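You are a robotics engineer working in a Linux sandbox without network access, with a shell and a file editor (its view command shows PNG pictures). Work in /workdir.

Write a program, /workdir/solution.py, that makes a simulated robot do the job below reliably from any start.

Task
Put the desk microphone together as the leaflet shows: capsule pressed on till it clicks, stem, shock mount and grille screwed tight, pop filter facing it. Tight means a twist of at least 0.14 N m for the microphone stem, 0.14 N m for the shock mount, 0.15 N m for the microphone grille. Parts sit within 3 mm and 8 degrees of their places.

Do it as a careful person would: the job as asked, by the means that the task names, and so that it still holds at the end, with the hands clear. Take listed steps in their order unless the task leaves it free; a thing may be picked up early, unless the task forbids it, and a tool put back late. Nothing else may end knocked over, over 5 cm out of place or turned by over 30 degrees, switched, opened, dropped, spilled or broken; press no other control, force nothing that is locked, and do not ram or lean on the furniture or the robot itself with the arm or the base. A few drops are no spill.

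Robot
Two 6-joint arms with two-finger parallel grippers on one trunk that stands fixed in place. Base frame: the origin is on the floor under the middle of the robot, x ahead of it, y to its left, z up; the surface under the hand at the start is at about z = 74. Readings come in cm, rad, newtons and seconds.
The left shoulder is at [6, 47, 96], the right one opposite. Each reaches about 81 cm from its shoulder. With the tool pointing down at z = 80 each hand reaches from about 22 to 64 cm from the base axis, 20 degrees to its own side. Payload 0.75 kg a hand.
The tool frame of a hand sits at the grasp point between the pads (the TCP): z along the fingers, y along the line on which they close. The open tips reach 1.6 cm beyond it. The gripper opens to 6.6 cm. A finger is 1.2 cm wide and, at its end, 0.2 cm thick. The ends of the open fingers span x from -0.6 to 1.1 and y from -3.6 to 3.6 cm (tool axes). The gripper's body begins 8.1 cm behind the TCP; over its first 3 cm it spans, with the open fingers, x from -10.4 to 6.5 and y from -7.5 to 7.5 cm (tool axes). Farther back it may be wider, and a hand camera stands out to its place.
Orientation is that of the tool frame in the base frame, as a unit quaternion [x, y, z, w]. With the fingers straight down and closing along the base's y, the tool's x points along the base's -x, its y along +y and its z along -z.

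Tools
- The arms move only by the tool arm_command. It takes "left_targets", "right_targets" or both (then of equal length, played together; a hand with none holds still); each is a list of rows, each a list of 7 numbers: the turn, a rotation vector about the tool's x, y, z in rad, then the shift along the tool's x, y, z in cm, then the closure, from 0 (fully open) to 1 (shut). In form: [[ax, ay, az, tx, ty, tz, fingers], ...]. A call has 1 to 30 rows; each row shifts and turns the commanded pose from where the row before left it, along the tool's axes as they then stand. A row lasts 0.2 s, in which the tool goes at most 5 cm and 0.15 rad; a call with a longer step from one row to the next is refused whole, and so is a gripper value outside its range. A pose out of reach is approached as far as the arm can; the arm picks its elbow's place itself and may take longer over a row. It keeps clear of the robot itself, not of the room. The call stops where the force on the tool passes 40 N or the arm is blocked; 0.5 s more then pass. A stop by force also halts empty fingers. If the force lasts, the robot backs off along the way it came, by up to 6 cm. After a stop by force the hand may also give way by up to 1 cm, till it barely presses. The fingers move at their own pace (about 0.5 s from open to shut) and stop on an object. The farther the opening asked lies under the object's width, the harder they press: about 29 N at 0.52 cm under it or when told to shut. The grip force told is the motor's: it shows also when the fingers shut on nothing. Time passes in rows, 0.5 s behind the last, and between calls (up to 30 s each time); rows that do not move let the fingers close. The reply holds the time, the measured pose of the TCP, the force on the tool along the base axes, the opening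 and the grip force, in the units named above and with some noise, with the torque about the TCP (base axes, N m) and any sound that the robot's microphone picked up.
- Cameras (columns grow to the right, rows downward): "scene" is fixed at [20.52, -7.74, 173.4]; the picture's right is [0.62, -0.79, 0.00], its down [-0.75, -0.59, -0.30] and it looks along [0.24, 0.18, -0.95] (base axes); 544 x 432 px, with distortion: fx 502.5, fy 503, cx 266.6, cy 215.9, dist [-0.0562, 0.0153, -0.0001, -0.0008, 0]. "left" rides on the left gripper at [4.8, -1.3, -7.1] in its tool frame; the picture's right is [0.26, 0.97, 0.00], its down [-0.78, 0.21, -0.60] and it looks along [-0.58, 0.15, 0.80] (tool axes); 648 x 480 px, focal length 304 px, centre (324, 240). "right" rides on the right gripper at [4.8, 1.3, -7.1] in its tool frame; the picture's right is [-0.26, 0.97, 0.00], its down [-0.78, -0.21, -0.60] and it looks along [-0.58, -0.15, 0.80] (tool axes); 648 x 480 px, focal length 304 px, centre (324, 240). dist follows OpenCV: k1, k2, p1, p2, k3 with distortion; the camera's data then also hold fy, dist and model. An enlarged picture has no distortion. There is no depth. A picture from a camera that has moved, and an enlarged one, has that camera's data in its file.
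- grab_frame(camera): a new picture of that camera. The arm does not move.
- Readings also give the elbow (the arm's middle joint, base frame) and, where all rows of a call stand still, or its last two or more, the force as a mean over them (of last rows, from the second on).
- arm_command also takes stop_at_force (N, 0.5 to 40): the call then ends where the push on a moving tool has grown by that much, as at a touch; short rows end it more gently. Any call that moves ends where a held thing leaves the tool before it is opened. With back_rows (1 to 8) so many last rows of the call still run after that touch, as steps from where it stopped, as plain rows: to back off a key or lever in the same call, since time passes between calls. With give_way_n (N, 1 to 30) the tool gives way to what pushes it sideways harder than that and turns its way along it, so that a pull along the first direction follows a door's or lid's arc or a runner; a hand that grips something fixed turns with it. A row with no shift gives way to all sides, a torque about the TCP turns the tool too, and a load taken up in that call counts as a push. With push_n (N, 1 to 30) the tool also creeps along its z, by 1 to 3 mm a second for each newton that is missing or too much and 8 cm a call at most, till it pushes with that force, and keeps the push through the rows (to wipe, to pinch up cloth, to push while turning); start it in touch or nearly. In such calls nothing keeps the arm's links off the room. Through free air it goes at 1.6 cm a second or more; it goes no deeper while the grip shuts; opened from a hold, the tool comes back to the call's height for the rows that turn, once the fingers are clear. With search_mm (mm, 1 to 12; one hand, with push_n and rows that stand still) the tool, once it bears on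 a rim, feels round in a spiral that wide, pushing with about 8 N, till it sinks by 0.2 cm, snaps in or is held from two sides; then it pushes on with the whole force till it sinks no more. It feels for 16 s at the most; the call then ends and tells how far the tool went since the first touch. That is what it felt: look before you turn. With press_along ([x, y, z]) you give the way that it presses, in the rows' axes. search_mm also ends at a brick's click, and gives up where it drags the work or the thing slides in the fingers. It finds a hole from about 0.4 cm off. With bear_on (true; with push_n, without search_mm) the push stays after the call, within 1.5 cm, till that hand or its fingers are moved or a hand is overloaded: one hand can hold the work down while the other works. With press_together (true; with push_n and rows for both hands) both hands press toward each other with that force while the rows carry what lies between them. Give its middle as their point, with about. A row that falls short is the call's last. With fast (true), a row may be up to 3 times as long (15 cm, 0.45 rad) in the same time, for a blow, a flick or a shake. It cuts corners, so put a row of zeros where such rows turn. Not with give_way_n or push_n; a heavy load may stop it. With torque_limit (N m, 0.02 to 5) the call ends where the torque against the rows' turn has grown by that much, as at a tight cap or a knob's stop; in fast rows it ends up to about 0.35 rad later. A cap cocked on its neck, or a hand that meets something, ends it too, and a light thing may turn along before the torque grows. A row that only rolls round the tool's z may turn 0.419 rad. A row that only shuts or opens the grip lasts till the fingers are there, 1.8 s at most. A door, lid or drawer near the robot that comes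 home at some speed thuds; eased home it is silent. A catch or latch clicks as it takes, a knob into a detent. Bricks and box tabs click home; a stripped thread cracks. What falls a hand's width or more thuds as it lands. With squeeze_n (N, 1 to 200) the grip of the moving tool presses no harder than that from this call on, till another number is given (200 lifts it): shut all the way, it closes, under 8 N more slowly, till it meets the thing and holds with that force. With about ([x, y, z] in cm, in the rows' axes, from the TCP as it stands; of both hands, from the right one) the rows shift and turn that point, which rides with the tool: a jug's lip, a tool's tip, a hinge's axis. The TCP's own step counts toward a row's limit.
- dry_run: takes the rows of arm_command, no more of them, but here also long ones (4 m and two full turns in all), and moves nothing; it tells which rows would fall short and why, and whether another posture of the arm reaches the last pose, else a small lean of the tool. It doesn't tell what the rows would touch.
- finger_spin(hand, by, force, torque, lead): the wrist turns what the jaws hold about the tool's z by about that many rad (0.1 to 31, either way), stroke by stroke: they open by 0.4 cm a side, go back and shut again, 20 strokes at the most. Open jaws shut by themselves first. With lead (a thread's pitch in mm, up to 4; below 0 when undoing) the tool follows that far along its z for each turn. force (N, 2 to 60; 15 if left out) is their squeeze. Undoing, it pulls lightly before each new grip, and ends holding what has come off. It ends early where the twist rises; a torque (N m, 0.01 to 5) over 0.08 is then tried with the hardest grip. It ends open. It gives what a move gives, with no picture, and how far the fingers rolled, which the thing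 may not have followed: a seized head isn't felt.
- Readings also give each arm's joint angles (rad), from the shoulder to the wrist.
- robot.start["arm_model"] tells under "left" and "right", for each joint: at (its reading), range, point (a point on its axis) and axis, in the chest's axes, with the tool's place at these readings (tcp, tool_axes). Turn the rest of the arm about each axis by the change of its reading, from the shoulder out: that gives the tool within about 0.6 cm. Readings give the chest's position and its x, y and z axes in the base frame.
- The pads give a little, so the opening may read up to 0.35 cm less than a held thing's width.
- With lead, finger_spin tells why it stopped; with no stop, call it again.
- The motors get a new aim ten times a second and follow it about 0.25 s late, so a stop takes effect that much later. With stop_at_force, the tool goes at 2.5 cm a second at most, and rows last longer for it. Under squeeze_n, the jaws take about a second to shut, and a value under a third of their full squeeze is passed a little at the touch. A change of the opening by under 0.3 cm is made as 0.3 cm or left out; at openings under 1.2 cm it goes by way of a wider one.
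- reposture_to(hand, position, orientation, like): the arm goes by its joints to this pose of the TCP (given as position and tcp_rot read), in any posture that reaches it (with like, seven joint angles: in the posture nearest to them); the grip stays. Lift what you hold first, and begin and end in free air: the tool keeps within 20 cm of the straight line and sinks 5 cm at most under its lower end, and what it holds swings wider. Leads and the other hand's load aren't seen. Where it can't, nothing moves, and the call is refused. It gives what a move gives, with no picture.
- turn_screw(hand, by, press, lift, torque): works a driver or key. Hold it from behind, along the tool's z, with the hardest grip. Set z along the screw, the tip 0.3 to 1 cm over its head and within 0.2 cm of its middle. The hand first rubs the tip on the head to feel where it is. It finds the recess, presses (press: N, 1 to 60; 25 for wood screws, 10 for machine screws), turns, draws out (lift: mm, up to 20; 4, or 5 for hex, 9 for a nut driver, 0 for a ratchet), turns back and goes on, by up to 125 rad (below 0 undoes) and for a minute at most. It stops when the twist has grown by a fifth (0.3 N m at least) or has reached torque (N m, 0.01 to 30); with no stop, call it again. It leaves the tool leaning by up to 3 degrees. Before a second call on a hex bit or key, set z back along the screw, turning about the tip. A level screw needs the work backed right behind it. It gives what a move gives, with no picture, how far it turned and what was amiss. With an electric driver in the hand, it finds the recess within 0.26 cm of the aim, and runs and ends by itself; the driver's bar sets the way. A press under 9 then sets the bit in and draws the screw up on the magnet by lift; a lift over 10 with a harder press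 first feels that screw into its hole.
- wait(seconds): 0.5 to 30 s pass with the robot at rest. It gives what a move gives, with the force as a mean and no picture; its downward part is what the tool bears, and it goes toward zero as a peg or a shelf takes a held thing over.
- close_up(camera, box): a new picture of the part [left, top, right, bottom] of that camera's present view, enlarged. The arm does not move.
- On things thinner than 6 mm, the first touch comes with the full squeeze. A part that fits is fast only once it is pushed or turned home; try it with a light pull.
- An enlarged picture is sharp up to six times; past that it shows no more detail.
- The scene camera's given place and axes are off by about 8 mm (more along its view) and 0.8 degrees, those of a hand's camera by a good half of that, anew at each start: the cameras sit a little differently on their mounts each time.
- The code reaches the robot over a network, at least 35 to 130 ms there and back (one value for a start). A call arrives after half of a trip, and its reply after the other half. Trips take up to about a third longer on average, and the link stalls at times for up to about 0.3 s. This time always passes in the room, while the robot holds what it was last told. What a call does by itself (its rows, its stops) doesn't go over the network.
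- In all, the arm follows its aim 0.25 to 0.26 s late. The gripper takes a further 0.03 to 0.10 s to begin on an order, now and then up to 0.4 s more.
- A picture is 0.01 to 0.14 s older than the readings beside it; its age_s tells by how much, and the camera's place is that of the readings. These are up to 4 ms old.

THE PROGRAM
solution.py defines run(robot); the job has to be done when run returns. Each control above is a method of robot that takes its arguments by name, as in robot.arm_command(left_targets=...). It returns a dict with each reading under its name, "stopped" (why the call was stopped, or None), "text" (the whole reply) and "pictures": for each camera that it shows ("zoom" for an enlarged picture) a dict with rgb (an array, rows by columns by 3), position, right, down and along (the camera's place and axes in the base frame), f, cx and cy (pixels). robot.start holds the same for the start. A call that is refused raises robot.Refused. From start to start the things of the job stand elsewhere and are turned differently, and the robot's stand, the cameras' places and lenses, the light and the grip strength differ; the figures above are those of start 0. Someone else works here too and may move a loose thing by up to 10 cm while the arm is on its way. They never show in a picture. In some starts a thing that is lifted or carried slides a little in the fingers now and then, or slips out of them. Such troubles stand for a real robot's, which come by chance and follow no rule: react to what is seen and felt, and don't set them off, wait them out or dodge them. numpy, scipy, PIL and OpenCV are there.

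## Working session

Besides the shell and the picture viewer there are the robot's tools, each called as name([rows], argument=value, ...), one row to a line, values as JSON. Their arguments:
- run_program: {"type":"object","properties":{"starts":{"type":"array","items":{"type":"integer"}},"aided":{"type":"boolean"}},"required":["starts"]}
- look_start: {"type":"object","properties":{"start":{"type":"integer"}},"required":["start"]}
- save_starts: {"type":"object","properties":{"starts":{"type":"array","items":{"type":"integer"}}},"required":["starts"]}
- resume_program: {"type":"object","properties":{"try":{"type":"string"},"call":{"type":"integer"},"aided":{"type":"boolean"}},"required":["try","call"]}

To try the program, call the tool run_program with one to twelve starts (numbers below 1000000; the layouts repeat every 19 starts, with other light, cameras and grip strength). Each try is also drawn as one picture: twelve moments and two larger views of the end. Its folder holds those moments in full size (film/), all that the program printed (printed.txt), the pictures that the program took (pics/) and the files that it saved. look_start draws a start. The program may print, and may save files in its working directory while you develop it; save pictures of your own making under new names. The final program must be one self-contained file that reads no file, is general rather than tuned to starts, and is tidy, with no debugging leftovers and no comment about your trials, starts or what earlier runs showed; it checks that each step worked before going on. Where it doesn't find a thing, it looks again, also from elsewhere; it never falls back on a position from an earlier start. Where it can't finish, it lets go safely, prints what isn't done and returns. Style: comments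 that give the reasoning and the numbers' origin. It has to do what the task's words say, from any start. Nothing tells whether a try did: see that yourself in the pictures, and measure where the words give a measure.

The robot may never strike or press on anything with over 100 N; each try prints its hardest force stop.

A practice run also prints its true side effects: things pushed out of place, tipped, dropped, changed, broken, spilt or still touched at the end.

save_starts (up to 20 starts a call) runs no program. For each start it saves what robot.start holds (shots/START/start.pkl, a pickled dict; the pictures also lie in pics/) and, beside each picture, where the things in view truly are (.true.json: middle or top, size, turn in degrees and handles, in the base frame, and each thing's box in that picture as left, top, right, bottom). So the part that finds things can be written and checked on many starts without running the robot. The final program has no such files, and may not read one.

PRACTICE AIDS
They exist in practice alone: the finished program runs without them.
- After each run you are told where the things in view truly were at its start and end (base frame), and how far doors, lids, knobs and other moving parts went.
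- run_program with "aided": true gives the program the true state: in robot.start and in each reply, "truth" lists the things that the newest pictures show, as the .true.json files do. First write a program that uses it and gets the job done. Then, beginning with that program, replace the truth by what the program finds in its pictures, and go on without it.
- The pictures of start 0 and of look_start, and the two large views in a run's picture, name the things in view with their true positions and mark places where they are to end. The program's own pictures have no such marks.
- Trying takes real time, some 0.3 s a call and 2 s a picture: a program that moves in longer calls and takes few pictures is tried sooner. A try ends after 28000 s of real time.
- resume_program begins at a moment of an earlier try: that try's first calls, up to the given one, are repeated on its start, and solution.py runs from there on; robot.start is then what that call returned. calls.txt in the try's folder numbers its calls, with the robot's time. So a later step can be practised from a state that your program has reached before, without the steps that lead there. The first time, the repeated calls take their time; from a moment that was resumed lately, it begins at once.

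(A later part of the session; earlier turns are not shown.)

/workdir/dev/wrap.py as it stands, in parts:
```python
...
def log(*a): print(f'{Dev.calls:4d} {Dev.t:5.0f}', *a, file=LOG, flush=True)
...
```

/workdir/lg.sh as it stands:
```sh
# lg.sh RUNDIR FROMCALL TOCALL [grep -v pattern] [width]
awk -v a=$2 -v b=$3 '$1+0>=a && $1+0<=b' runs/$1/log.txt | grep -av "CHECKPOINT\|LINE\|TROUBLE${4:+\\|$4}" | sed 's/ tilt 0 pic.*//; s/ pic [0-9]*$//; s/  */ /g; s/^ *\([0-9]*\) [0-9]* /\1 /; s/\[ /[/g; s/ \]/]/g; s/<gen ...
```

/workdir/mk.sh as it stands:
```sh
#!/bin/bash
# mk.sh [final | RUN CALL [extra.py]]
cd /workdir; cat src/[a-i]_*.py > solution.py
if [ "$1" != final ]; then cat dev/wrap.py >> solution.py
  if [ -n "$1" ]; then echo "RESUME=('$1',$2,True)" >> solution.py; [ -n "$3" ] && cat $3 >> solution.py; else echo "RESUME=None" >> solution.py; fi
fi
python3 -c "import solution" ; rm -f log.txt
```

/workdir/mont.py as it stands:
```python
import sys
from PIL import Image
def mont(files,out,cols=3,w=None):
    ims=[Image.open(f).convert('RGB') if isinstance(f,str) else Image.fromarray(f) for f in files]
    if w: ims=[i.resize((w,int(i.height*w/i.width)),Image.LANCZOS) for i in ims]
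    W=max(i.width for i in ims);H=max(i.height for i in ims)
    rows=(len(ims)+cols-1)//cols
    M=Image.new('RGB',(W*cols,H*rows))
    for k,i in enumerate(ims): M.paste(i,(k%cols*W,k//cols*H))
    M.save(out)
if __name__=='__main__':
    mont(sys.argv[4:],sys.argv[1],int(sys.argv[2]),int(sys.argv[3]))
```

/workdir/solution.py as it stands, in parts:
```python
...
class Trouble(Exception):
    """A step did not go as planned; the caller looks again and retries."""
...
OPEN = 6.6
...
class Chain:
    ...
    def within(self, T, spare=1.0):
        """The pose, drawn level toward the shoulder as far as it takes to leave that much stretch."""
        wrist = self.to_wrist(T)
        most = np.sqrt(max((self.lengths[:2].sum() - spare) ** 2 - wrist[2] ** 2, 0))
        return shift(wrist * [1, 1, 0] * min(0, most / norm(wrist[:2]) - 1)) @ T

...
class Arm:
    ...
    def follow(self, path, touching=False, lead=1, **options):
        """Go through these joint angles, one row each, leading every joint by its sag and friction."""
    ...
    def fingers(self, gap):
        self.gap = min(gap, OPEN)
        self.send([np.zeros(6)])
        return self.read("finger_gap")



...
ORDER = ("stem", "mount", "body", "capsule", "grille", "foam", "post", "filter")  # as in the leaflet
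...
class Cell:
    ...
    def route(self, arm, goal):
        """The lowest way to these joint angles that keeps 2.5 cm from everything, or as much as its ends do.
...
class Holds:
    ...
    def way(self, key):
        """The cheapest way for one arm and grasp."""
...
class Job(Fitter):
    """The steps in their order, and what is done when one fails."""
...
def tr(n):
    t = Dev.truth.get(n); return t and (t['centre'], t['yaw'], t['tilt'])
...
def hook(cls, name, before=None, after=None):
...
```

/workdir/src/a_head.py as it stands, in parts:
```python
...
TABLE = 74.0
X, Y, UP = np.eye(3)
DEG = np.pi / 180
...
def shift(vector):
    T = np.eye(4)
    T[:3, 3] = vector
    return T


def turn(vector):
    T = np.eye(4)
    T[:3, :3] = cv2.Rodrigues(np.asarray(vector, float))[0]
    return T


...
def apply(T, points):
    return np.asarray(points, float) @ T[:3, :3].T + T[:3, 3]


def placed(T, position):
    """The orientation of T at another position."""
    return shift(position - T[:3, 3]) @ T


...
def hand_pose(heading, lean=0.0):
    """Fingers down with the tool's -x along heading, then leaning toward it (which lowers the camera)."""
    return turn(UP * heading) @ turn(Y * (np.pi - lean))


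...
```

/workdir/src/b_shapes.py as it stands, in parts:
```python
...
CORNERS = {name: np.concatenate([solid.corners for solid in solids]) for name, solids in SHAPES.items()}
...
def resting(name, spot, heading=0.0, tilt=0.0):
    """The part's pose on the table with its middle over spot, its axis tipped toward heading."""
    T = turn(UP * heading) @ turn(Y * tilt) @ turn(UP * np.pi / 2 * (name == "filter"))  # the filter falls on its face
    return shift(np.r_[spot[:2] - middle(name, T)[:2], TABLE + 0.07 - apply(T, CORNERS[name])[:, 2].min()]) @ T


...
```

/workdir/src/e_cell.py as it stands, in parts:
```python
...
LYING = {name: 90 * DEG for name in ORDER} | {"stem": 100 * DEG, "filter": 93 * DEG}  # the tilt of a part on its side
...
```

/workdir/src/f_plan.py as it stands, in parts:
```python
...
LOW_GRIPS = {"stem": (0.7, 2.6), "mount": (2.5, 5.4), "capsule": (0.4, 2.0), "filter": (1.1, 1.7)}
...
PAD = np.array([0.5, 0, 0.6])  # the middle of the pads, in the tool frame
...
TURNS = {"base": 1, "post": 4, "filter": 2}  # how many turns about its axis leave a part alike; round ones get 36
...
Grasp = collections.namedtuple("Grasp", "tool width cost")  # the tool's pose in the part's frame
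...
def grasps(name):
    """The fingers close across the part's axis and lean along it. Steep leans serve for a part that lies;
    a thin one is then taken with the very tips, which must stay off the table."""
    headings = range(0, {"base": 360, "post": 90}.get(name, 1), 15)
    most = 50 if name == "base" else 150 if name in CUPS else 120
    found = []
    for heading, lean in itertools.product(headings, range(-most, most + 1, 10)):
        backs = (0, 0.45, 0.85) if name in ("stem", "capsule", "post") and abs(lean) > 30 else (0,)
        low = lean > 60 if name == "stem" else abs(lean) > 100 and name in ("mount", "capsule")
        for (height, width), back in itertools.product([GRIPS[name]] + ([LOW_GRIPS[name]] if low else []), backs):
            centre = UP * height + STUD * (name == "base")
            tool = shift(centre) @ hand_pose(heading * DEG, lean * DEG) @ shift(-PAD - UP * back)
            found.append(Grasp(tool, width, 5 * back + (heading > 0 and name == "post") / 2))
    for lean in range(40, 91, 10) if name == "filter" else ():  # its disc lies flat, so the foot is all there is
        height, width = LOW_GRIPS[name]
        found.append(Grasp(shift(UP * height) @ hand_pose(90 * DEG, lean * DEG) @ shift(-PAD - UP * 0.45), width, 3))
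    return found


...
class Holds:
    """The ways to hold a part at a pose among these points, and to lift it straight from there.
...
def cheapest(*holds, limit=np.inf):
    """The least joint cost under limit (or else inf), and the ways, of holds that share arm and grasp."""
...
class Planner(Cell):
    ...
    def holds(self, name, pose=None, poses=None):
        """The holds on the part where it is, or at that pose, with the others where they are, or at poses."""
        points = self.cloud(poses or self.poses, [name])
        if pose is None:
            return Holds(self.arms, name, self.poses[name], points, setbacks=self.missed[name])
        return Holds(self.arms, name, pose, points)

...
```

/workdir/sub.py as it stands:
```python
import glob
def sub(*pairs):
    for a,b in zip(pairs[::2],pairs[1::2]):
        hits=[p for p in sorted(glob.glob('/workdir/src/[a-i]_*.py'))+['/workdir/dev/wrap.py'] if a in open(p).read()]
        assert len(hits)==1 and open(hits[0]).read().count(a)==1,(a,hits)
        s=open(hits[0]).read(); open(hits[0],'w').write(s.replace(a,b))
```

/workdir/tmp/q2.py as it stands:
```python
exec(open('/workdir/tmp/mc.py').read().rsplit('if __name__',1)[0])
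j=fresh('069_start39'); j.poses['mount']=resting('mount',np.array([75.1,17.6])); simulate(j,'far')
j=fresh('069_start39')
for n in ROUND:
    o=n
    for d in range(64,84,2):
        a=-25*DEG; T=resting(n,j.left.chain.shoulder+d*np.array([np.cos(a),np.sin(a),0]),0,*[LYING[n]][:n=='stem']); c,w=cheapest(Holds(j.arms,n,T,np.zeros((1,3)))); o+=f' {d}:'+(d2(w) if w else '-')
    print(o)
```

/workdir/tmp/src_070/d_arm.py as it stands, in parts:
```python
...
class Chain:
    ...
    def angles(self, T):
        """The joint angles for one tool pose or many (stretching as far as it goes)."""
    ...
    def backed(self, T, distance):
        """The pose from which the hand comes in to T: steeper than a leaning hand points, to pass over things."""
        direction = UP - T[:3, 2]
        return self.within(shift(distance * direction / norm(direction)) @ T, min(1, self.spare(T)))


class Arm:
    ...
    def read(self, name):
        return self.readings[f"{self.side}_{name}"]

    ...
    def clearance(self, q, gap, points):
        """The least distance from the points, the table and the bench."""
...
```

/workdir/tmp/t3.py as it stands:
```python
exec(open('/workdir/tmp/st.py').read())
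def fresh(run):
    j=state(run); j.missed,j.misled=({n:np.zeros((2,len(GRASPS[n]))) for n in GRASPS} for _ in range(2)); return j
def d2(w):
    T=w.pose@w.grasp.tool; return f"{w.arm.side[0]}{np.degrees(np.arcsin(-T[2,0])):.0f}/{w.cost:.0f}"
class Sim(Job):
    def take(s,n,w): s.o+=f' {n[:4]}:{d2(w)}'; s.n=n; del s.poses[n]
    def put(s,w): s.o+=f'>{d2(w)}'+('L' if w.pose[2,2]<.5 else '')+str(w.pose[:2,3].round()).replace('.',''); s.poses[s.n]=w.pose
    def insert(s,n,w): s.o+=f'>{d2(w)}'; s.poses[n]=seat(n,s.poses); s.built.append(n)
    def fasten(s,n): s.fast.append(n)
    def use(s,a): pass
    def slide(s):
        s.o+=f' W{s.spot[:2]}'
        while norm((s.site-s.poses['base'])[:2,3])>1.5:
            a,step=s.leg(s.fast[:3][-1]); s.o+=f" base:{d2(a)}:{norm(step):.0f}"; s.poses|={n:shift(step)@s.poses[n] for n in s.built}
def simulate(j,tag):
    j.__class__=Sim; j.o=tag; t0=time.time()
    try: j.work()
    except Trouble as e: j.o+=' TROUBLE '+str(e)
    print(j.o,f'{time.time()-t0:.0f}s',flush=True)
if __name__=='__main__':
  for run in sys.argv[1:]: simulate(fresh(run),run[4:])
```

```bash
cd /workdir; sh lg.sh 070_start48 1028 1140 "poses" 175; echo; sh lg.sh 070_start43 340 400 "poses" 175
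```

```text
1031 sight built q0.87 l39 d [0.2 -0.2 0.1] [0.02 0.04 0.01] err [0.12 0. 0.01]
1031 insp foam q0.88 l24 d [-0.6 0.4 -0.] [-0.05 -0.01 -1.87] err [0.05 -0.14 0.07] tilt 4
1031 inspL foam q0.97 l24 d [-2.1 1.2 -0.] [-0.05 -0.05 -1.93] err [0.09 -0.1 0.01] tilt 4
1032 GRIP post r lean31 c1.3 at[57.4 -6.6 75.2] q[0.8 0.9 0.9 -0.4 0.9 0.7]
1035 find post q0.90 l38 d [0.2 -0.1 0.2] [-0.1 0.04 0.1] err [0.05 -0.22 0.12]
1040 find post q0.92 l39 d [-0. -0.1 -0.2] [0.01 -0.03 -0.04] err [0.06 -0.24 0.08]
1047 !! trouble: the fingers don't get to the post
1047 let go right None None F [0.5, 0.9, 0.8]
1084 sight built q0.57 l106 d [0.2 -0.3 0.6] [-0.01 0.06 0.02] err [0.1 0.06 0.02]
1084 insp foam q1.00 l26 d [-0.3 -0.1 0.] [0.06 0.04 -1.94] err [0.1 -0.03 0.01] tilt 4
1084 inspL foam q1.00 l25 d [0.2 -2.2 -0.] [0.19 0.09 -2.01] err [0.13 -0. -0.06] tilt 4
1084 colour foam 0.9
1085 GRIP post r lean31 c1.3 at[57.3 -6.6 75.2] q[0.6 0.9 1. 0.2 0.8 -0.4]
1088 find post q0.84 l33 d [0.1 0.3 0.6] [0.05 0.03 -0.03] err [0.14 -0.21 0.05]
1092 find post q0.83 l38 d [0. 0.1 0.1] [-0.07 -0.03 -0.] err [0.08 -0.25 0.05]
1101 gap 1.2
1106 meas post q0.87 l34 d [0.3 -0. 0.] [-0.09 -0.09 -0.06] err [0.14 -0.2 0.04] tilt 1
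1106 measL post q0.88 l34 d [0.5 0. 0.4] [-0.11 -0.09 -0.05] err [0.13 -0.22 0.05] tilt 1
1106 measLS post q0.92 l33 d [0.3 0.2 0.8] [-0.1 -0.08 1.72] err [0.16 -0.19 0.02] tilt 1
1106 INSERT post r lean30 c1.4 at[30.6 -2.8 75.3] q[1.2 0.4 1.8 -0.5 0.5 0.9]
1107 outlook 0.0 3.0
1112 meas post q0.89 l33 d [0.4 -0.3 0.] [0.02 0.05 0.01] err [0.01 -0.12 -0.07] tilt 1
1112 measL post q0.91 l34 d [0.4 -0.1 0.8] [0.01 0.05 0.] err [0.02 -0.12 -0.07] tilt 1
1112 measLS post q0.91 l33 d [0.3 0. 1.1] [0.01 0.05 1.79] err [0.03 -0.11 -0.09] tilt 1
1112 sight built q0.76 l103 d [0.3 -0.5 -0.6] [0.15 -0.11 -0.14] err [0.24 -0.06 -0.14]
1112 outlook 2.5 2.5
1117 meas post q0.81 l33 d [0.4 -0.3 0.] [0.04 0.07 0.] err [0.05 -0.09 -0.14] tilt 1
1117 measL post q0.83 l33 d [0.7 -0.2 -1.7] [0.03 0.09 0.02] err [0.04 -0.09 -0.13] tilt 1
1117 measLS post q0.86 l33 d [0.7 -0.2 -1.1] [0.05 0.1 1.8] err [0.06 -0.08 -0.14] tilt 1
1117 sight built q0.68 l119 d [0.2 -0.4 0.4] [-0.09 -0.06 -0.1] err [0.14 -0.13 -0.1]
1128 tap [0. 0.] at [0.01 0. -1.] F [1.3, 0.1, 0.4]
1134 lowered -0.47 of 1.5 F [-1.3, -1.1, 6.8]
1134 let go right post [30.6 -2.46 75.21] F [-1.3, -1.1, 6.8]
1140 sight built q0.75 l115 d [0.2 -0.4 -0.3] [0.02 0.07 -0.09] err [0.15 -0.06 -0.09]
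1140 insp post q0.79 l36 d [0.4 -0.3 0.] [0.06 -0.03 -0.02] err [0.12 -0.04 -0.09]
1140 inspL post q0.82 l36 d [0.4 -0.4 0.] [0.08 -0.02 -0.03] err [0.14 -0.03 -0.1]

346 sight built q0.88 l56 d [-0.2 -0. -43.2] [1.39 -0.68 -0.23] err [0.27 -0.15 -0.23]
346 GRIP base r lean-0 c0.0 at[32.3 -8.1 73.8] q[1. 0.6 1.6 -0. 0.9 -0.1]
352 find base q0.97 l53 d [0.4 0.3 0.2] [-0.08 -0.08 0.38] err [0.2 -0.24 0.15]
356 find base q0.90 l52 d [0.2 0.1 0.1] [-0.01 0.01 -0.01] err [0.19 -0.23 0.14]
363 gap 0.7
365 let go right None None F [-7.9, -7.4, 4.6]
374 sight built q0.98 l53 d [0.2 0.2 -1.7] [-0.09 -0.29 0.15] err [0.23 -0.22 0.15]
374 GRIP stem r lean-0 c0.1 at[44. -16.9 74.1] q[0.7 0.7 1.5 0. 1. -0.5]
377 find stem q0.82 l24 d [0. -0.3 0.] [0.13 -0.41 0.04] err [0.16 -0.37 0.16]
381 find stem q0.86 l25 d [0.2 0. -0.] [0.02 -0. -0.07] err [0.18 -0.37 0.09]
388 gap 1.78
393 meas stem q0.77 l17 d [-0. 0. 0.] [0.03 0.02 0.01] err [0.17 -0.35 -0.02]
393 measL stem q0.85 l18 d [1.2 0.2 0.1] [0.01 0.03 0.07] err [0.16 -0.39 0.04]
393 measLS stem q0.63 l18 d [-1.6 0.5 -0.4] [0.15 0.18 1.14] err [0.32 -0.13 -0.69]
393 INSERT stem r lean0 c0.3 at[32.6 -8. 76.4] q[1. 0.6 1.5 -0. 1. 0.]
394 STOP stopped in row 4 (right hand): the held thing left the tool; the commanded pose is now the measured one
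394 !! trouble: the right hand was stopped on its way
394 let go right stem [44.34 -17.34 81.03] F [-0.2, -0.3, -2.4]
```

```bash
cd /workdir; for r in 38:424 40:763 41:1068; do s=${r%:*}; c=${r#*:}; awk -v c=$c '$1+0<=c && $3=="poses"' runs/069_start$s/log.txt | tail -1 | sed 's/:\[[^]]*\]//g; s/  */ /g'; done; python3 - <<'EOF'
import pickle,glob
for s,c in((38,424),(40,763),(41,1068)):
    import subprocess
    print(subprocess.getoutput(f"awk '$1+0>{c-12} && $1+0<={c}' runs/069_start{s}/log.txt | grep -a 'examine filter'"))
EOF
ls runs/069_start38/pics | grep png | tail -12 | tr '\n' ' '
```

```text
 424 647 poses base[34. -3.] grille[60. 29.] body[48. 17.] capsule[49. 23.] board[ 54. -12.] post[51. -8.] foam[ 41. -20.] stem[38. 13.] mount[ 50. -29.] filter[ 35. -26.]L others 2778
 763 1396 poses base[39. -8.] grille[33. 13.] capsule[44. 13.] board[ 58. -19.] foam[ 44. -23.] stem[ 59. -39.] post[38. 7.] mount[54. 5.] filter[ 59. -23.]L body[29. 4.] others 3924
1068 1947 poses base[52. -1.] board[ 58. -20.] post[ 47. -26.] grille[32. 14.]L foam[ 39. -31.] body[ 53. -35.] capsule[35. 4.] mount[ 28. -33.]L stem[29. -2.] filter[ 57. -21.]L others 3738
 417   628    examine filter [ 35.06 -20.16  74.87]
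 756  1378    examine filter [ 63.32 -21.32  74.78]
1061  1936    examine filter [ 62.51 -20.79  74.86]
972_left.png 974_left.png 976_left.png 979_right.png 981_right.png 983_right.png 987_left.png 989_left.png 991_left.png 994_right.png 997_right.png 999_right.png 
```

```bash
cd /workdir; python3 - <<'EOF'
from PIL import Image
import glob
from mont import mont
ims=[]
for s in (38,40,41):
    f=sorted(glob.glob(f'runs/069_start{s}/pics/*_scene.png'))[-1]; im=Image.open(f).convert('RGB'); print(f,im.size)
    ims.append(f)
mont(ims,'tmp/o.png',3,560)
EOF
```

```text
runs/069_start38/pics/954_scene.png (544, 432)
runs/069_start40/pics/973_scene.png (544, 432)
runs/069_start41/pics/989_scene.png (544, 432)
```

View /workdir/tmp/o.png

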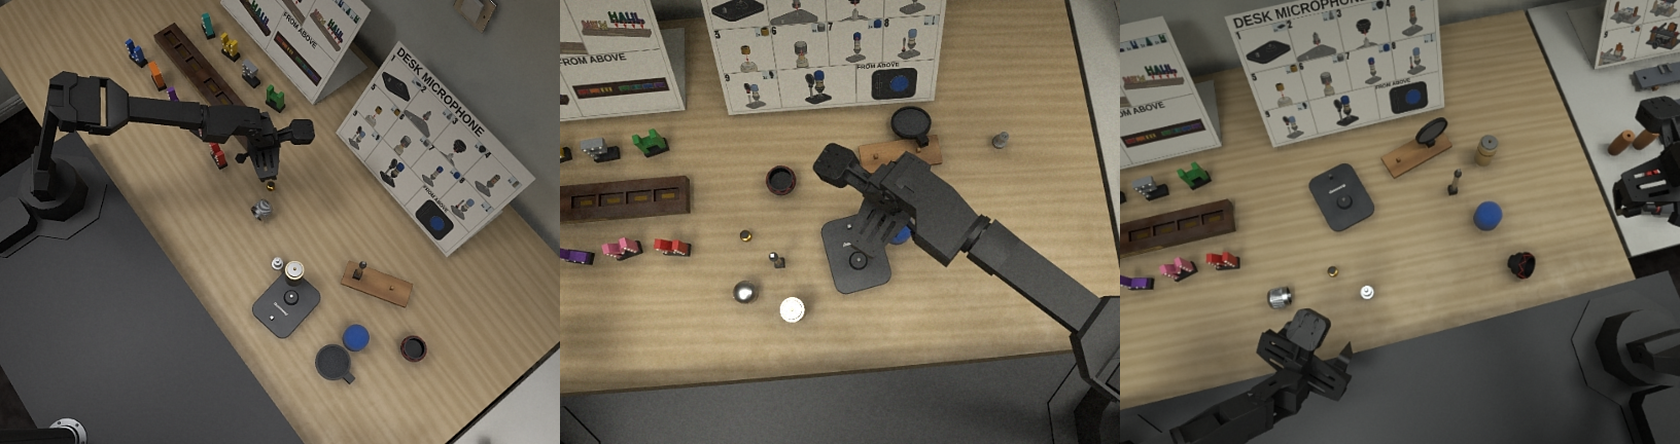

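```bash
cd /workdir; cat > tmp/q5.py <<'EOF'
exec(open('/workdir/tmp/mc.py').read().rsplit('if __name__',1)[0])
for s,c,yaw,tilt,dz in((38,(33.9+.8,-21.4+.5,74.7),-172,94,-.4),(38,(33.9+.8,-21.4+.5,74.7),-172,94,-.05),(40,(63.2,-21.7,75.9),-72,107,-.1),(41,(62,-20,75.5),-75,103,-.2)):
    j=fresh(f'069_start{s}'); j.poses={n:j.poses[n] for n in('board',)}
    T=turn(UP*(yaw+90)*DEG)@turn(Y*tilt*DEG)@turn(UP*np.pi/2)
    if s==38: T=turn(UP*(yaw-90)*DEG)@turn(Y*tilt*DEG)@turn(UP*np.pi/2)
    T=placed(T,np.add(c,UP*dz)-T[:3,2]*5); j.poses['filter']=T
    print(s,T[:3,3],apply(T,CORNERS['filter'])[:,2].min().round(2)); H=j.holds('filter')
    for k in np.ndindex(H.efforts.shape):
        if H.efforts[k]<np.inf:
            a=j.arms[k[0]]; P=H.variants[k[2]]@H.grasps[k[1]].tool
            print('  ',k,round(H.efforts[k],1),[round(float(a.clearance(a.chain.angles(a.chain.backed(P,b)),3.3,H.points)),2) for b in(0,3,7)],round(a.clearance(a.chain.angles(P),3.3,j.others),2))
EOF
python3 tmp/q5.py
```

```text
38 [ 35.39 -25.84  74.65] 73.56
   (1, 25, 1) 6.3 [-1.63, 1.04, 4.6] -1.63
   (1, 26, 1) 5.5 [0.53, 3.31, 5.0] 0.53
   (1, 27, 1) 4.9 [0.54, 3.41, 5.0] 0.54
   (1, 28, 1) 4.2 [0.57, 3.5, 5.0] 0.57
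   (1, 29, 1) 3.7 [0.62, 3.6, 5.0] 0.62
   (1, 30, 1) 3.3 [0.69, 3.69, 5.0] 0.69
38 [ 35.39 -25.84  75.  ] 73.91
   (1, 25, 1) 6.3 [-1.28, 1.39, 4.95] -1.28
   (1, 26, 1) 5.5 [0.88, 3.66, 5.0] 0.88
   (1, 27, 1) 4.9 [0.89, 3.76, 5.0] 0.89
   (1, 28, 1) 4.2 [0.92, 3.85, 5.0] 0.92
   (1, 29, 1) 3.7 [0.97, 3.95, 5.0] 0.97
   (1, 30, 1) 3.3 [1.04, 4.04, 5.0] 1.04
40 [ 58.65 -23.18  77.26] 73.97
41 [ 57.29 -21.26  76.42] 73.8
```

```bash
cd /workdir; python3 - <<'EOF'
from sub import sub
sub('''    for lean in range(40, 91, 10) if name == "filter" else ():  # its disc lies flat, so the foot is all there is
        height, width = LOW_GRIPS[name]
        found.append(Grasp(shift(UP * height) @ hand_pose(90 * DEG, lean * DEG) @ shift(-PAD - UP * 0.45), width, 3))
''','''    if name == "filter":  # when it lies, its disc is flat on the table and the foot is all there is to take
        height, width = LOW_GRIPS[name]
        for lean, back in itertools.product(range(40, 141, 10), (0.45, 0.85)):
            tool = shift(UP * height) @ hand_pose(90 * DEG, lean * DEG) @ shift(-PAD - UP * back)
            found.append(Grasp(tool, width, 1 + 5 * back))
''',
'''        count = TURNS.get(name, 36)
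''','''        pose = shift(UP * max(0, TABLE + 0.07 - apply(pose, CORNERS[name])[:, 2].min())) @ pose  # if seen too low
        count = TURNS.get(name, 36)
''',
'''    a thin one is then taken with the very tips, which must stay off the table."""''',
'''    a thin one is then taken with the very tips, which must stay off the table. The tips also reach farthest."""''',
'''        backs = (0, 0.45, 0.85) if name in ("stem", "capsule", "post") and abs(lean) > 30 else (0,)
''','''        thin = name in ("stem", "capsule", "post") and abs(lean) > 30
        backs = (0, 0.45, 0.85) if thin else (0, 0.85) if lean == 50 else (0,)
''')
EOF
python3 tmp/q5.py; python3 tmp/q2.py | tail -6
```

```text
38 [ 35.39 -25.84  74.65] 73.56
   (1, 26, 1) 6.5 [-1.13, 1.55, 5.0] -1.13
   (1, 27, 1) 8.5 [-0.89, 1.78, 5.0] -0.89
   (1, 28, 1) 5.8 [1.03, 3.82, 5.0] 1.03
   (1, 29, 1) 7.8 [1.32, 4.1, 5.0] 1.32
   (1, 30, 1) 5.1 [1.04, 3.91, 5.0] 1.04
   (1, 31, 1) 7.1 [1.37, 4.24, 5.0] 1.37
   (1, 32, 1) 4.5 [1.07, 4.01, 5.0] 1.07
   (1, 33, 1) 6.5 [1.44, 4.37, 5.0] 1.44
   (1, 34, 1) 4.0 [1.12, 4.1, 5.0] 1.12
   (1, 35, 1) 6.0 [1.51, 4.49, 5.0] 1.51
   (1, 36, 1) 3.5 [1.19, 4.19, 5.0] 1.19
   (1, 37, 1) 5.5 [1.59, 4.59, 5.0] 1.59
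   (1, 38, 1) 3.5 [1.16, 4.15, 5.0] 1.16
   (1, 39, 1) 5.5 [1.56, 4.55, 5.0] 1.56
   (1, 40, 1) 4.1 [1.06, 4.03, 5.0] 1.06
   (1, 41, 1) 6.0 [1.44, 4.41, 5.0] 1.44
   (1, 42, 1) 4.8 [0.98, 3.9, 5.0] 0.98
   (1, 43, 1) 6.8 [1.34, 4.26, 5.0] 1.34
   (1, 44, 1) 5.7 [0.92, 3.77, 5.0] 0.92
   (1, 45, 1) 7.7 [1.24, 4.1, 5.0] 1.24
   (1, 46, 1) 6.6 [0.89, 3.65, 5.0] 0.89
   (1, 47, 1) 8.5 [1.17, 3.93, 5.0] 1.17
38 [ 35.39 -25.84  75.  ] 73.91
   (1, 26, 1) 6.5 [-1.13, 1.55, 5.0] -1.13
   (1, 27, 1) 8.5 [-0.89, 1.78, 5.0] -0.89
   (1, 28, 1) 5.8 [1.03, 3.82, 5.0] 1.03
   (1, 29, 1) 7.8 [1.32, 4.1, 5.0] 1.32
   (1, 30, 1) 5.1 [1.04, 3.91, 5.0] 1.04
   (1, 31, 1) 7.1 [1.37, 4.24, 5.0] 1.37
   (1, 32, 1) 4.5 [1.07, 4.01, 5.0] 1.07
   (1, 33, 1) 6.5 [1.44, 4.37, 5.0] 1.44
   (1, 34, 1) 4.0 [1.12, 4.1, 5.0] 1.12
   (1, 35, 1) 6.0 [1.51, 4.49, 5.0] 1.51
   (1, 36, 1) 3.5 [1.19, 4.19, 5.0] 1.19
   (1, 37, 1) 5.5 [1.59, 4.59, 5.0] 1.59
   (1, 38, 1) 3.5 [1.16, 4.15, 5.0] 1.16
   (1, 39, 1) 5.5 [1.56, 4.55, 5.0] 1.56
   (1, 40, 1) 4.1 [1.06, 4.03, 5.0] 1.06
   (1, 41, 1) 6.0 [1.44, 4.41, 5.0] 1.44
   (1, 42, 1) 4.8 [0.98, 3.9, 5.0] 0.98
   (1, 43, 1) 6.8 [1.34, 4.26, 5.0] 1.34
   (1, 44, 1) 5.7 [0.92, 3.77, 5.0] 0.92
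   (1, 45, 1) 7.7 [1.24, 4.1, 5.0] 1.24
   (1, 46, 1) 6.6 [0.89, 3.65, 5.0] 0.89
   (1, 47, 1) 8.5 [1.17, 3.93, 5.0] 1.17
40 [ 58.65 -23.18  77.26] 73.97
   (1, 40, 1) 4.8 [0.43, 1.41, 2.46] 0.43
   (1, 41, 1) 6.8 [0.76, 1.41, 2.46] 0.76
   (1, 42, 1) 3.3 [0.92, 3.11, 4.56] 2.5
   (1, 43, 1) 5.3 [1.32, 3.11, 4.56] 2.9
   (1, 44, 1) 3.5 [0.97, 3.25, 5.0] 2.96
   (1, 45, 1) 5.5 [1.16, 3.65, 5.0] 3.32
   (1, 46, 1) 5.1 [1.02, 2.91, 5.0] 2.89
   (1, 47, 1) 7.1 [1.11, 3.31, 5.0] 3.23
41 [ 57.29 -21.26  76.42] 73.8
   (1, 40, 1) 3.7 [1.31, 2.26, 3.34] 1.47
   (1, 41, 1) 5.6 [1.4, 2.26, 3.34] 1.47
   (1, 42, 1) 3.4 [1.31, 3.33, 5.0] 2.41
   (1, 43, 1) 5.4 [1.4, 3.73, 5.0] 2.8
   (1, 44, 1) 3.9 [1.3, 3.26, 5.0] 2.34
   (1, 45, 1) 5.8 [1.39, 3.66, 5.0] 2.69
stem 64:l20/3 66:l20/4 68:l20/8 70:- 72:- 74:- 76:- 78:- 80:- 82:-
mount 64:l30/0 66:l30/1 68:l40/1 70:l40/2 72:l50/3 74:- 76:- 78:- 80:- 82:-
body 64:l30/0 66:l30/1 68:l40/1 70:l40/2 72:l50/3 74:l50/4 76:- 78:- 80:- 82:-
capsule 64:l30/3 66:l30/3 68:l40/4 70:l40/4 72:l50/7 74:- 76:- 78:- 80:- 82:-
grille 64:l30/1 66:l30/1 68:l40/2 70:l40/2 72:l50/3 74:- 76:- 78:- 80:- 82:-
foam 64:l30/0 66:l30/1 68:l40/1 70:l40/2 72:l50/3 74:- 76:- 78:- 80:- 82:-
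```

```bash
cd /workdir; cat > tmp/mr.py <<'EOF'
# reach map of lying parts: share of headings that some hand can take
exec(open('/workdir/tmp/mc.py').read().rsplit('if __name__',1)[0])
j=fresh('069_start39')
for n in sys.argv[1:]:
    print(n)
    for x in (26,30,56,60,63,66,69,72):
        print(x,*[f"{np.mean([cheapest(Holds(j.arms,n,resting(n,np.array([x,y]),h*DEG,LYING[n]),np.zeros((1,3))))[0]<np.inf for h in range(0,360,30)]):.1f}" for y in (0,5,10,15,20,25,30,40)])
EOF
python3 tmp/mr.py stem; sed -i 's/most = 50 if name == "base" else 150 if name in CUPS else 120/most = 50 if name == "base" else 150/' src/f_plan.py;  python3 tmp/mr.py stem capsule body
```

```text
stem
26 1.0 1.0 1.0 1.0 1.0 1.0 1.0 1.0
30 1.0 1.0 1.0 1.0 1.0 1.0 1.0 1.0
56 1.0 1.0 1.0 1.0 1.0 1.0 1.0 1.0
60 0.4 0.9 1.0 1.0 1.0 1.0 1.0 1.0
63 0.0 0.2 0.9 1.0 1.0 1.0 1.0 1.0
66 0.0 0.0 0.2 0.9 1.0 1.0 1.0 1.0
69 0.0 0.0 0.1 0.2 0.9 1.0 1.0 1.0
72 0.0 0.0 0.0 0.0 0.2 0.8 1.0 1.0
stem
26 1.0 1.0 1.0 1.0 1.0 1.0 1.0 1.0
30 1.0 1.0 1.0 1.0 1.0 1.0 1.0 1.0
56 1.0 1.0 1.0 1.0 1.0 1.0 1.0 1.0
60 0.8 1.0 1.0 1.0 1.0 1.0 1.0 1.0
63 0.3 0.5 1.0 1.0 1.0 1.0 1.0 1.0
66 0.0 0.2 0.5 1.0 1.0 1.0 1.0 1.0
69 0.0 0.0 0.3 0.5 1.0 1.0 1.0 1.0
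72 0.0 0.0 0.0 0.2 0.5 1.0 1.0 1.0
capsule
26 1.0 1.0 1.0 1.0 1.0 1.0 1.0 1.0
30 1.0 1.0 1.0 1.0 1.0 1.0 1.0 1.0
56 1.0 1.0 1.0 1.0 1.0 1.0 1.0 1.0
60 0.7 0.7 1.0 1.0 1.0 1.0 1.0 1.0
63 0.0 0.5 0.8 1.0 1.0 1.0 1.0 1.0
66 0.0 0.0 0.5 0.8 1.0 1.0 1.0 1.0
69 0.0 0.0 0.1 0.5 0.7 1.0 1.0 1.0
72 0.0 0.0 0.0 0.0 0.3 0.5 0.7 1.0
body
26 1.0 1.0 1.0 1.0 1.0 1.0 1.0 1.0
30 1.0 1.0 1.0 1.0 1.0 1.0 1.0 1.0
56 1.0 1.0 1.0 1.0 1.0 1.0 1.0 1.0
60 0.6 0.8 1.0 1.0 1.0 1.0 1.0 1.0
63 0.4 0.4 0.8 1.0 1.0 1.0 1.0 1.0
66 0.0 0.2 0.7 0.7 1.0 1.0 1.0 1.0
69 0.0 0.0 0.2 0.4 0.8 0.8 1.0 1.0
72 0.0 0.0 0.0 0.2 0.3 0.6 0.7 0.9
```

```bash
cd /workdir; python3 - <<'EOF'
from sub import sub
sub('''            except (Trouble, self.robot.Refused, np.linalg.LinAlgError) as trouble:
''','''            except Exception as trouble:  # also a refused call, or a picture in which nothing can be fitted
''','''with contextlib.suppress(Trouble, self.robot.Refused):''','''with contextlib.suppress(Exception):''',
'''hook(Job, 'recover', before=lambda j, *a: log('TROUBLE', *a))''','''hook(Job, 'recover', before=lambda j, *a: log('TROUBLE', *a))
def print(*a, **k):
    import builtins
    e = sys.exc_info()[1]
    if e is not None and not isinstance(e, Trouble): log('Error', traceback.format_exc()[-900:])
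    builtins.print(*a, **k)''')
EOF
cat > tmp/inject.py <<'EOF'
_insert = Job.insert
def insert(job, name, way):
    if not hasattr(job, 'todo'):
        job.rng = np.random.default_rng(int(abs(job.poses['base'][0, 3]) * 1000)); job.todo = {*map(str, job.rng.permutation(ORDER[:-1])[:3]), 'filter'}
    if name in job.todo:
        job.todo.remove(name); arm = way.arm; job.carried.add(name)
        path = job.route(arm, arm.chain.angles(arm.chain.within(shift(4 * UP) @ way.pose @ way.grasp.tool, .3))); k = int(job.rng.integers(2, max(3, len(path) - 2) if job.rng.random() < .6 else 5))
        arm.follow(path[:k]); z = (arm.pose @ arm.held)[:3, 3]; arm.gap = OPEN; arm.follow(path[k:k + 2]); arm.fingers(0); job.robot.wait(seconds=3); job.robot.grab_frame(camera='scene')
        log('RESULT DROP', name, 'from', z, 'to', tr(name))
        raise Trouble('dropped')
    _insert(job, name, way)
Job.insert = insert
EOF
./mk.sh; cat tmp/inject.py >> solution.py; python3 -c "import solution"
```

```text
(no output)
```

run_program(starts=[49,50,51,52,53,54], aided=true)

```text
start 49: the program ran to its end; ended at 4596 s after 1623 calls; force stops 0; side effects: none; picture: runs/071_start49/film.png
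truly, at the start (base frame, cm): microphone base middle [54.7, -9.8, 75.6], turned 91.0 degrees; microphone body middle [46.2, 2.0, 78.6], turned 11.0 degrees; foam windshield middle [34.0, -18.2, 76.8], turned -131.0 degrees; pop filter post middle [60.1, -23.4, 81.0], turned -76.0 degrees; pop filter middle [62.2, -31.6, 80.2], turned -76.0 degrees; microphone stem middle [52.6, 8.5, 75.2], turned -49.0 degrees; shock mount middle [40.6, 10.5, 76.2], turned -43.0 degrees; microphone capsule middle [38.6, 3.3, 74.9], turned -41.0 degrees; microphone grille middle [39.0, -10.2, 76.2], turned 8.0 degrees; red sign letter middle [42.5, 21.0, 77.6], turned -98.0 degrees; pink sign letter middle [43.0, 30.5, 77.6], turned -75.0 degrees; peg board middle [61.4, -28.2, 75.2], turned -76.0 degrees; green sign letter middle [63.5, 25.0, 77.6], turned 105.0 degrees; purple sign letter middle [42.5, 40.0, 77.6], turned -102.0 degrees
truly, at the end (base frame, cm): microphone base middle [54.7, -9.8, 75.6], turned 91.0 degrees; microphone body middle [46.2, 2.0, 78.6], turned 11.0 degrees; foam windshield middle [34.0, -18.2, 76.8], turned -131.0 degrees; pop filter post middle [60.1, -23.4, 81.0], turned -76.0 degrees; pop filter middle [62.2, -31.6, 80.2], turned -76.0 degrees; microphone stem middle [52.6, 8.5, 75.2], turned -49.0 degrees; shock mount middle [40.6, 10.5, 76.2], turned -43.0 degrees; microphone capsule middle [38.6, 3.3, 74.9], turned -41.0 degrees; microphone grille middle [39.0, -10.2, 76.2], turned 8.0 degrees; wooden grip middle [48.0, -71.0, 77.7], turned -90.0 degrees
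Looking again: the base has been moved during the calibration.
Looking again: the base has been moved during the calibration.
Looking again: the base has been moved during the calibration.
Looking again: the base has been moved during the calibration.
Looking again: the base has been moved during the calibration.
Looking again: the base has been moved during the calibration.
Looking again: the base has been moved during the calibration.
Looking again: the base has been moved during the calibration.
Looking again: the base has been moved during the calibration.
Looking again: the base has been moved during the calibration.
Looking again: the base has been moved during the calibration.
Looking again: the base has been moved during the calibration.
Looking again: the base has been moved during the calibration.
Looking again: the base has been moved during the calibration.
Looking again: the base has been moved during the calibration.
Looking again: the base has been moved during the calibration.
Looking again: the base has been moved during the calibration.
Looking again: the base has been moved during the calibration.
Looking again: the base has been moved during the calibration.
Looking again: the base has been moved during the calibration.
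Not done: stem, mount, body, capsule, grille, foam, post, filter

start 50: the program ran to its end; ended at 4066 s after 2232 calls; force stops 0; side effects: none; picture: runs/071_start50/film.png
truly, at the start (base frame, cm): microphone base middle [52.4, -1.7, 75.6], turned -13.0 degrees; microphone body middle [54.3, 17.0, 78.6], turned 165.0 degrees; foam windshield middle [36.6, -7.3, 76.8], turned 99.0 degrees; pop filter post middle [56.2, -19.1, 81.0], turned -56.0 degrees; pop filter middle [60.9, -26.2, 80.2], turned -56.0 degrees; microphone stem middle [39.8, 6.0, 75.2], turned -153.0 degrees; shock mount middle [33.0, 15.3, 76.2], turned 11.0 degrees; microphone capsule middle [55.7, 9.4, 74.9], turned 122.0 degrees; microphone grille middle [47.5, -21.5, 76.2], turned 141.0 degrees; red sign letter middle [42.5, 26.0, 77.6], turned -98.0 degrees; peg board middle [58.9, -23.3, 75.2], turned -56.0 degrees; pink sign letter middle [43.0, 35.5, 77.6], turned -75.0 degrees; green sign letter middle [63.5, 30.0, 77.6], turned 105.0 degrees; wooden grip middle [48.0, -66.0, 77.7], turned -90.0 degrees; microphone leaflet middle [79.2, -15.0, 87.3], turned -86.0 degrees; purple sign letter middle [42.5, 45.0, 77.6], turned -102.0 degrees
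truly, at the end (base frame, cm): microphone base middle [39.6, -12.0, 75.6], turned -6.0 degrees; microphone body middle [39.8, -10.4, 86.1], turned -22.0 degrees; foam windshield middle [49.5, -35.0, 76.8], turned 64.0 degrees; pop filter post middle [56.2, -19.1, 81.0], turned -56.0 degrees; pop filter middle [60.9, -26.2, 80.2], turned -56.0 degrees; microphone stem middle [39.8, -10.4, 78.5], turned -6.0 degrees; shock mount middle [39.8, -10.4, 82.1], turned -95.0 degrees; microphone capsule middle [39.8, -10.4, 90.9], turned -26.0 degrees; microphone grille middle [33.3, -28.3, 76.1], turned 115.0 degrees; purple sign letter middle [42.5, 45.0, 77.6], turned -102.0 degrees; orange sign letter middle [43.0, 54.5, 77.6], turned 80.0 degrees; pink sign letter middle [43.0, 35.5, 77.6], turned -75.0 degrees; blue sign letter middle [42.5, 64.0, 77.6], turned -80.0 degrees; red sign letter middle [42.5, 26.0, 77.6], turned -98.0 degrees; sign rail middle [53.0, 45.0, 75.5], turned -90.0 degrees; grey sign letter middle [63.0, 40.0, 77.6], turned -85.0 degrees
Looking again: dropped.
Looking again: dropped.
Looking again: dropped.
Looking again: the grille is not where it was expected.
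Looking again: the fingers have missed the grille.
Looking again: the grille is not on its seat.
Looking again: the fingers have missed the grille.
Looking again: the grille is not where it was expected.
Looking again: the grille is not on its seat.
Looking again: the grille is not on its seat.
Looking again: the grille is not on its seat.
Looking again: the grille is not on its seat.
Looking again: the grille is not on its seat.
Looking again: the grille is not on its seat.
Looking again: the grille is not on its seat.
Looking again: the grille is not on its seat.
Looking again: the grille is not on its seat.
Looking again: the grille is not on its seat.
Looking again: the grille is not on its seat.
Looking again: the grille is not on its seat.
Not done: grille, foam, post, filter

start 51: the program crashed; ended at 2084 s after 1373 calls; force stops 0; side effects: none; picture: runs/071_start51/film.png
truly, at the start (base frame, cm): microphone base middle [59.6, 8.0, 75.6], turned -156.0 degrees; microphone body middle [45.6, 23.5, 78.6], turned -24.0 degrees; foam windshield middle [44.1, -12.1, 76.8], turned 78.0 degrees; pop filter post middle [60.5, -12.6, 81.0], turned -84.0 degrees; pop filter middle [61.4, -21.1, 80.2], turned -84.0 degrees; microphone stem middle [57.4, 20.8, 75.2], turned -91.0 degrees; shock mount middle [30.5, 4.9, 76.2], turned 18.0 degrees; microphone capsule middle [41.4, 3.4, 74.9], turned 114.0 degrees; microphone grille middle [39.3, 10.9, 76.2], turned -112.0 degrees; peg board middle [61.0, -17.6, 75.2], turned -84.0 degrees; red sign letter middle [42.5, 31.0, 77.6], turned -98.0 degrees
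truly, at the end (base frame, cm): microphone base middle [40.9, -12.8, 75.6], turned 159.0 degrees; microphone body middle [47.3, -23.8, 76.3], turned -100.0 degrees; foam windshield middle [58.5, -29.1, 76.8], turned -95.0 degrees; pop filter post middle [60.5, -12.6, 81.0], turned -84.0 degrees; pop filter middle [61.4, -21.1, 80.2], turned -80.0 degrees; microphone stem middle [40.3, -14.4, 78.5], turned 172.0 degrees; shock mount middle [40.3, -14.4, 82.1], turned -102.0 degrees; microphone grille middle [52.7, -24.7, 76.6], turned -97.0 degrees; peg board middle [61.0, -17.6, 75.2], turned -84.0 degrees; pink sign letter middle [43.0, 40.5, 77.6], turned -75.0 degrees; purple sign letter middle [42.5, 50.0, 77.6], turned -102.0 degrees; orange sign letter middle [43.0, 59.5, 77.6], turned 80.0 degrees; red sign letter middle [42.5, 31.0, 77.6], turned -98.0 degrees; blue sign letter middle [42.5, 69.0, 77.6], turned -80.0 degrees; sign rail middle [53.0, 50.0, 75.5], turned -90.0 degrees; wooden grip middle [48.0, -61.0, 77.7], turned -90.0 degrees
^^^^^^^^^^^^^^^^^^^^^^
  File "solution.py", line 2106, in log
    def log(*a): print(f'{Dev.calls:4d} {Dev.t:5.0f}', *a, file=LOG, flush=True)
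                 ~~~~~^^^^^^^^^^^^^^^^^^^^^^^^^^^^^^^^^^^^^^^^^^^^^^^^^^^^^^^^^^
  File "solution.py", line 2200, in print
    if e is not None and not isinstance(e, Trouble): log('Error', traceback.format_exc()[-900:])
                                                                  ~~~~~~~~~~~~~~~~~~~~^^
    return "".join(format_exception(sys.exception(), limit=limit, chain=chain))
                   ~~~~~~~~~~~~~~~~^^^^^^^^^^^^^^^^^^^^^^^^^^^^^^^^^^^^^^^^^^^
    te = TracebackException(type(value), value, tb, limit=limit, compact=True)
    context = TracebackException(
        type(e.__context__),
    ...<6 lines>...
        max_group_depth=max_group_depth,
        _seen=_seen)
    self.stack = StackSummary._extract_from_extended_frame_gen(
                 ~~~~~~~~~~~~~~~~~~~~~~~~~~~~~~~~~~~~~~~~~~~~~^
        _walk_tb_with_full_positions(exc_traceback),
        ^^^^^^^^^^^^^^^^^^^^^^^^^^^^^^^^^^^^^^^^^^^^
        limit=limit, lookup_lines=lookup_lines,
        ^^^^^^^^^^^^^^^^^^^^^^^^^^^^^^^^^^^^^^^
        capture_locals=capture_locals)
        ^^^^^^^^^^^^^^^^^^^^^^^^^^^^^^
    f.line
    self._set_lines()
    ~~~~~~~~~~~~~~~^^
    line = linecache.getline(self.filename, lineno).rstrip()
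           ~~~~~~~~~~~~~~~~~^^^^^^^^^^^^^^^^^^^^^^^
    lines = getlines(filename, module_globals)
RecursionError: maximum recursion depth exceeded

start 52: the program ran to its end; ended at 7591 s after 4139 calls; force stops 0; side effects: none; picture: runs/071_start52/film.png
truly, at the start (base frame, cm): microphone base middle [58.5, 5.2, 75.6], turned 93.0 degrees; microphone body middle [34.2, 19.5, 78.6], turned 167.0 degrees; foam windshield middle [30.6, 3.4, 76.8], turned -75.0 degrees; pop filter post middle [52.2, -14.6, 81.0], turned -85.0 degrees; pop filter middle [53.0, -23.0, 80.2], turned -85.0 degrees; microphone stem middle [52.9, -5.2, 75.2], turned -24.0 degrees; shock mount middle [42.3, 0.8, 76.2], turned -94.0 degrees; microphone capsule middle [61.2, -4.8, 74.9], turned -174.0 degrees; microphone grille middle [58.4, 23.9, 76.2], turned -113.0 degrees; wooden grip middle [48.0, -61.0, 77.7], turned -90.0 degrees; red sign letter middle [42.5, 31.0, 77.6], turned -98.0 degrees; pink sign letter middle [43.0, 40.5, 77.6], turned -75.0 degrees
truly, at the end (base frame, cm): microphone base middle [34.9, -6.1, 75.6], turned 110.0 degrees; microphone body middle [33.4, -6.7, 86.1], turned -33.0 degrees; foam windshield middle [33.4, -6.7, 92.4], turned -118.0 degrees; pop filter post middle [39.6, -4.4, 81.1], turned -69.0 degrees; pop filter middle [53.5, -41.9, 74.7], turned -137.0 degrees; microphone stem middle [33.4, -6.7, 78.5], turned -92.0 degrees; shock mount middle [33.4, -6.7, 82.1], turned -119.0 degrees; wooden grip middle [48.0, -61.0, 77.7], turned -90.0 degrees; pink sign letter middle [43.0, 40.5, 77.6], turned -75.0 degrees
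Looking again: dropped.
Looking again: dropped.
Looking again: dropped.
Looking again: the capsule doesn't find its seat.
Looking again: dropped.
Looking again: the filter is nowhere to be seen.
Looking again: the post is not on its seat.
Looking again: the filter is nowhere to be seen.
Looking again: the fingers have missed the filter.
Looking again: the fingers have missed the filter.
Looking again: the filter is nowhere to be seen.
Looking again: the fingers have missed the filter.
Looking again: the filter doesn't sit straight.
Looking again: the fingers have missed the filter.
Looking again: the filter is not where it was expected.
Looking again: the filter is not in the fingers.
Looking again: the filter is not where it was expected.
Looking again: the fingers have missed the filter.
Looking again: the filter is not on its seat.
Looking again: the fingers don't get to the filter.
Not done: filter

start 53: the program ran to its end; ended at 4229 s after 2494 calls; force stops 0; side effects: none; picture: runs/071_start53/film.png
truly, at the start (base frame, cm): microphone base middle [53.8, -2.4, 75.6], turned 59.0 degrees; microphone body middle [56.9, 13.2, 78.6], turned 46.0 degrees; foam windshield middle [44.7, -23.3, 76.8], turned -134.0 degrees; pop filter post middle [59.8, -18.4, 81.0], turned -90.0 degrees; pop filter middle [59.8, -26.9, 80.2], turned -90.0 degrees; microphone stem middle [36.8, 0.6, 75.2], turned 140.0 degrees; shock mount middle [43.4, 15.4, 76.2], turned 105.0 degrees; microphone capsule middle [40.1, 7.6, 74.9], turned -5.0 degrees; microphone grille middle [40.3, -9.4, 76.2], turned 116.0 degrees; peg board middle [59.8, -23.4, 75.2], turned -90.0 degrees; red sign letter middle [42.5, 26.0, 77.6], turned -98.0 degrees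; microphone leaflet middle [77.7, -13.1, 87.3], turned -82.0 degrees; wooden grip middle [48.0, -66.0, 77.7], turned -90.0 degrees; pink sign letter middle [43.0, 35.5, 77.6], turned -75.0 degrees
truly, at the end (base frame, cm): microphone base middle [45.5, -9.1, 75.6], turned 90.0 degrees; microphone body middle [31.2, -7.2, 76.1], turned 89.0 degrees; foam windshield middle [44.7, -23.3, 76.8], turned -134.0 degrees; pop filter post middle [59.8, -18.4, 81.0], turned -90.0 degrees; pop filter middle [59.8, -26.9, 80.2], turned -90.0 degrees; microphone stem middle [43.8, -9.1, 78.5], turned -17.0 degrees; shock mount middle [43.8, -9.1, 82.1], turned 163.0 degrees; microphone capsule middle [26.4, -7.1, 76.1], turned 89.0 degrees; microphone grille middle [35.6, 3.6, 76.2], turned 4.0 degrees; purple sign letter middle [42.5, 45.0, 77.6], turned -102.0 degrees; orange sign letter middle [43.0, 54.5, 77.6], turned 80.0 degrees; pink sign letter middle [43.0, 35.5, 77.6], turned -75.0 degrees; blue sign letter middle [42.5, 64.0, 77.6], turned -80.0 degrees; red sign letter middle [42.5, 26.0, 77.6], turned -98.0 degrees; wooden grip middle [48.0, -66.0, 77.7], turned -90.0 degrees; sign rail middle [53.0, 45.0, 75.5], turned -90.0 degrees
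Looking again: dropped.
Looking again: the mount is not where it was expected.
Looking again: dropped.
Looking again: the grille is not on its seat.
Looking again: the grille is not where it was expected.
Looking again: the grille is not where it was expected.
Looking again: the body is not on its seat.
Looking again: no hand can get at the grille.
Looking again: no hand can get at the grille.
Looking again: the grille is not where it was expected.
Looking again: the fingers don't get to the grille.
Looking again: the body is not on its seat.
Looking again: the grille is not where it was expected.
Looking again: the fingers don't get to the grille.
Looking again: the grille is not where it was expected.
Looking again: the fingers don't get to the grille.
Looking again: the grille is not where it was expected.
Looking again: the microphone is not where it was.
Looking again: the grille is not where it was expected.
Looking again: the grille is not where it was expected.
Not done: grille, foam, post, filter

start 54: the program ran to its end; ended at 3792 s after 1493 calls; force stops 0; side effects: none; picture: runs/071_start54/film.png
truly, at the start (base frame, cm): microphone base middle [56.7, -6.1, 75.6], turned -89.0 degrees; microphone body middle [53.8, 4.4, 78.6], turned 175.0 degrees; foam windshield middle [42.1, -14.7, 76.8], turned 96.0 degrees; pop filter post middle [55.3, -24.3, 81.0], turned -84.0 degrees; pop filter middle [56.2, -32.7, 80.2], turned -84.0 degrees; microphone stem middle [61.6, 11.4, 75.2], turned 9.0 degrees; shock mount middle [30.6, 4.3, 76.2], turned -175.0 degrees; microphone capsule middle [63.7, -15.1, 74.9], turned 162.0 degrees; microphone grille middle [45.1, -31.8, 76.2], turned 22.0 degrees; red sign letter middle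 [42.5, 21.0, 77.6], turned -98.0 degrees; pink sign letter middle [43.0, 30.5, 77.6], turned -75.0 degrees; peg board middle [55.8, -29.2, 75.2], turned -84.0 degrees; wooden grip middle [48.0, -71.0, 77.7], turned -90.0 degrees; green sign letter middle [63.5, 25.0, 77.6], turned 105.0 degrees
truly, at the end (base frame, cm): microphone base middle [56.7, -6.1, 75.6], turned -89.0 degrees; microphone body middle [53.8, 4.4, 78.6], turned 175.0 degrees; foam windshield middle [42.1, -14.7, 76.8], turned 96.0 degrees; pop filter post middle [55.3, -24.3, 81.0], turned -84.0 degrees; pop filter middle [56.2, -32.7, 80.2], turned -84.0 degrees; microphone stem middle [61.6, 11.4, 75.2], turned 9.0 degrees; shock mount middle [30.6, 4.3, 76.2], turned -175.0 degrees; microphone capsule middle [63.7, -15.1, 74.9], turned 162.0 degrees; microphone grille middle [45.1, -31.8, 76.2], turned 22.0 degrees; pink sign letter middle [43.0, 30.5, 77.6], turned -75.0 degrees; sign rail middle [53.0, 40.0, 75.5], turned -90.0 degrees; red sign letter middle [42.5, 21.0, 77.6], turned -98.0 degrees; wooden grip middle [48.0, -71.0, 77.7], turned -90.0 degrees; peg board middle [55.8, -29.2, 75.2], turned -84.0 degrees
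Looking again: the base has been moved during the calibration.
Looking again: the base has been moved during the calibration.
Looking again: the base has been moved during the calibration.
Looking again: the left hand doesn't see the base well enough.
Looking again: the base has been moved during the calibration.
Looking again: the base has been moved during the calibration.
Looking again: the base has been moved during the calibration.
Looking again: the base has been moved during the calibration.
Looking again: the left hand doesn't see the base well enough.
Looking again: the base has been moved during the calibration.
Looking again: the base has been moved during the calibration.
Looking again: the left hand doesn't see the base well enough.
Looking again: the base has been moved during the calibration.
Looking again: the left hand doesn't see the base well enough.
Looking again: the base has been moved during the calibration.
Looking again: the base has been moved during the calibration.
Looking again: the base has been moved during the calibration.
Looking again: the left hand doesn't see the base well enough.
Looking again: the base has been moved during the calibration.
Looking again: the left hand doesn't see the base well enough.
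Not done: stem, mount, body, capsule, grille, foam, post, filter
```

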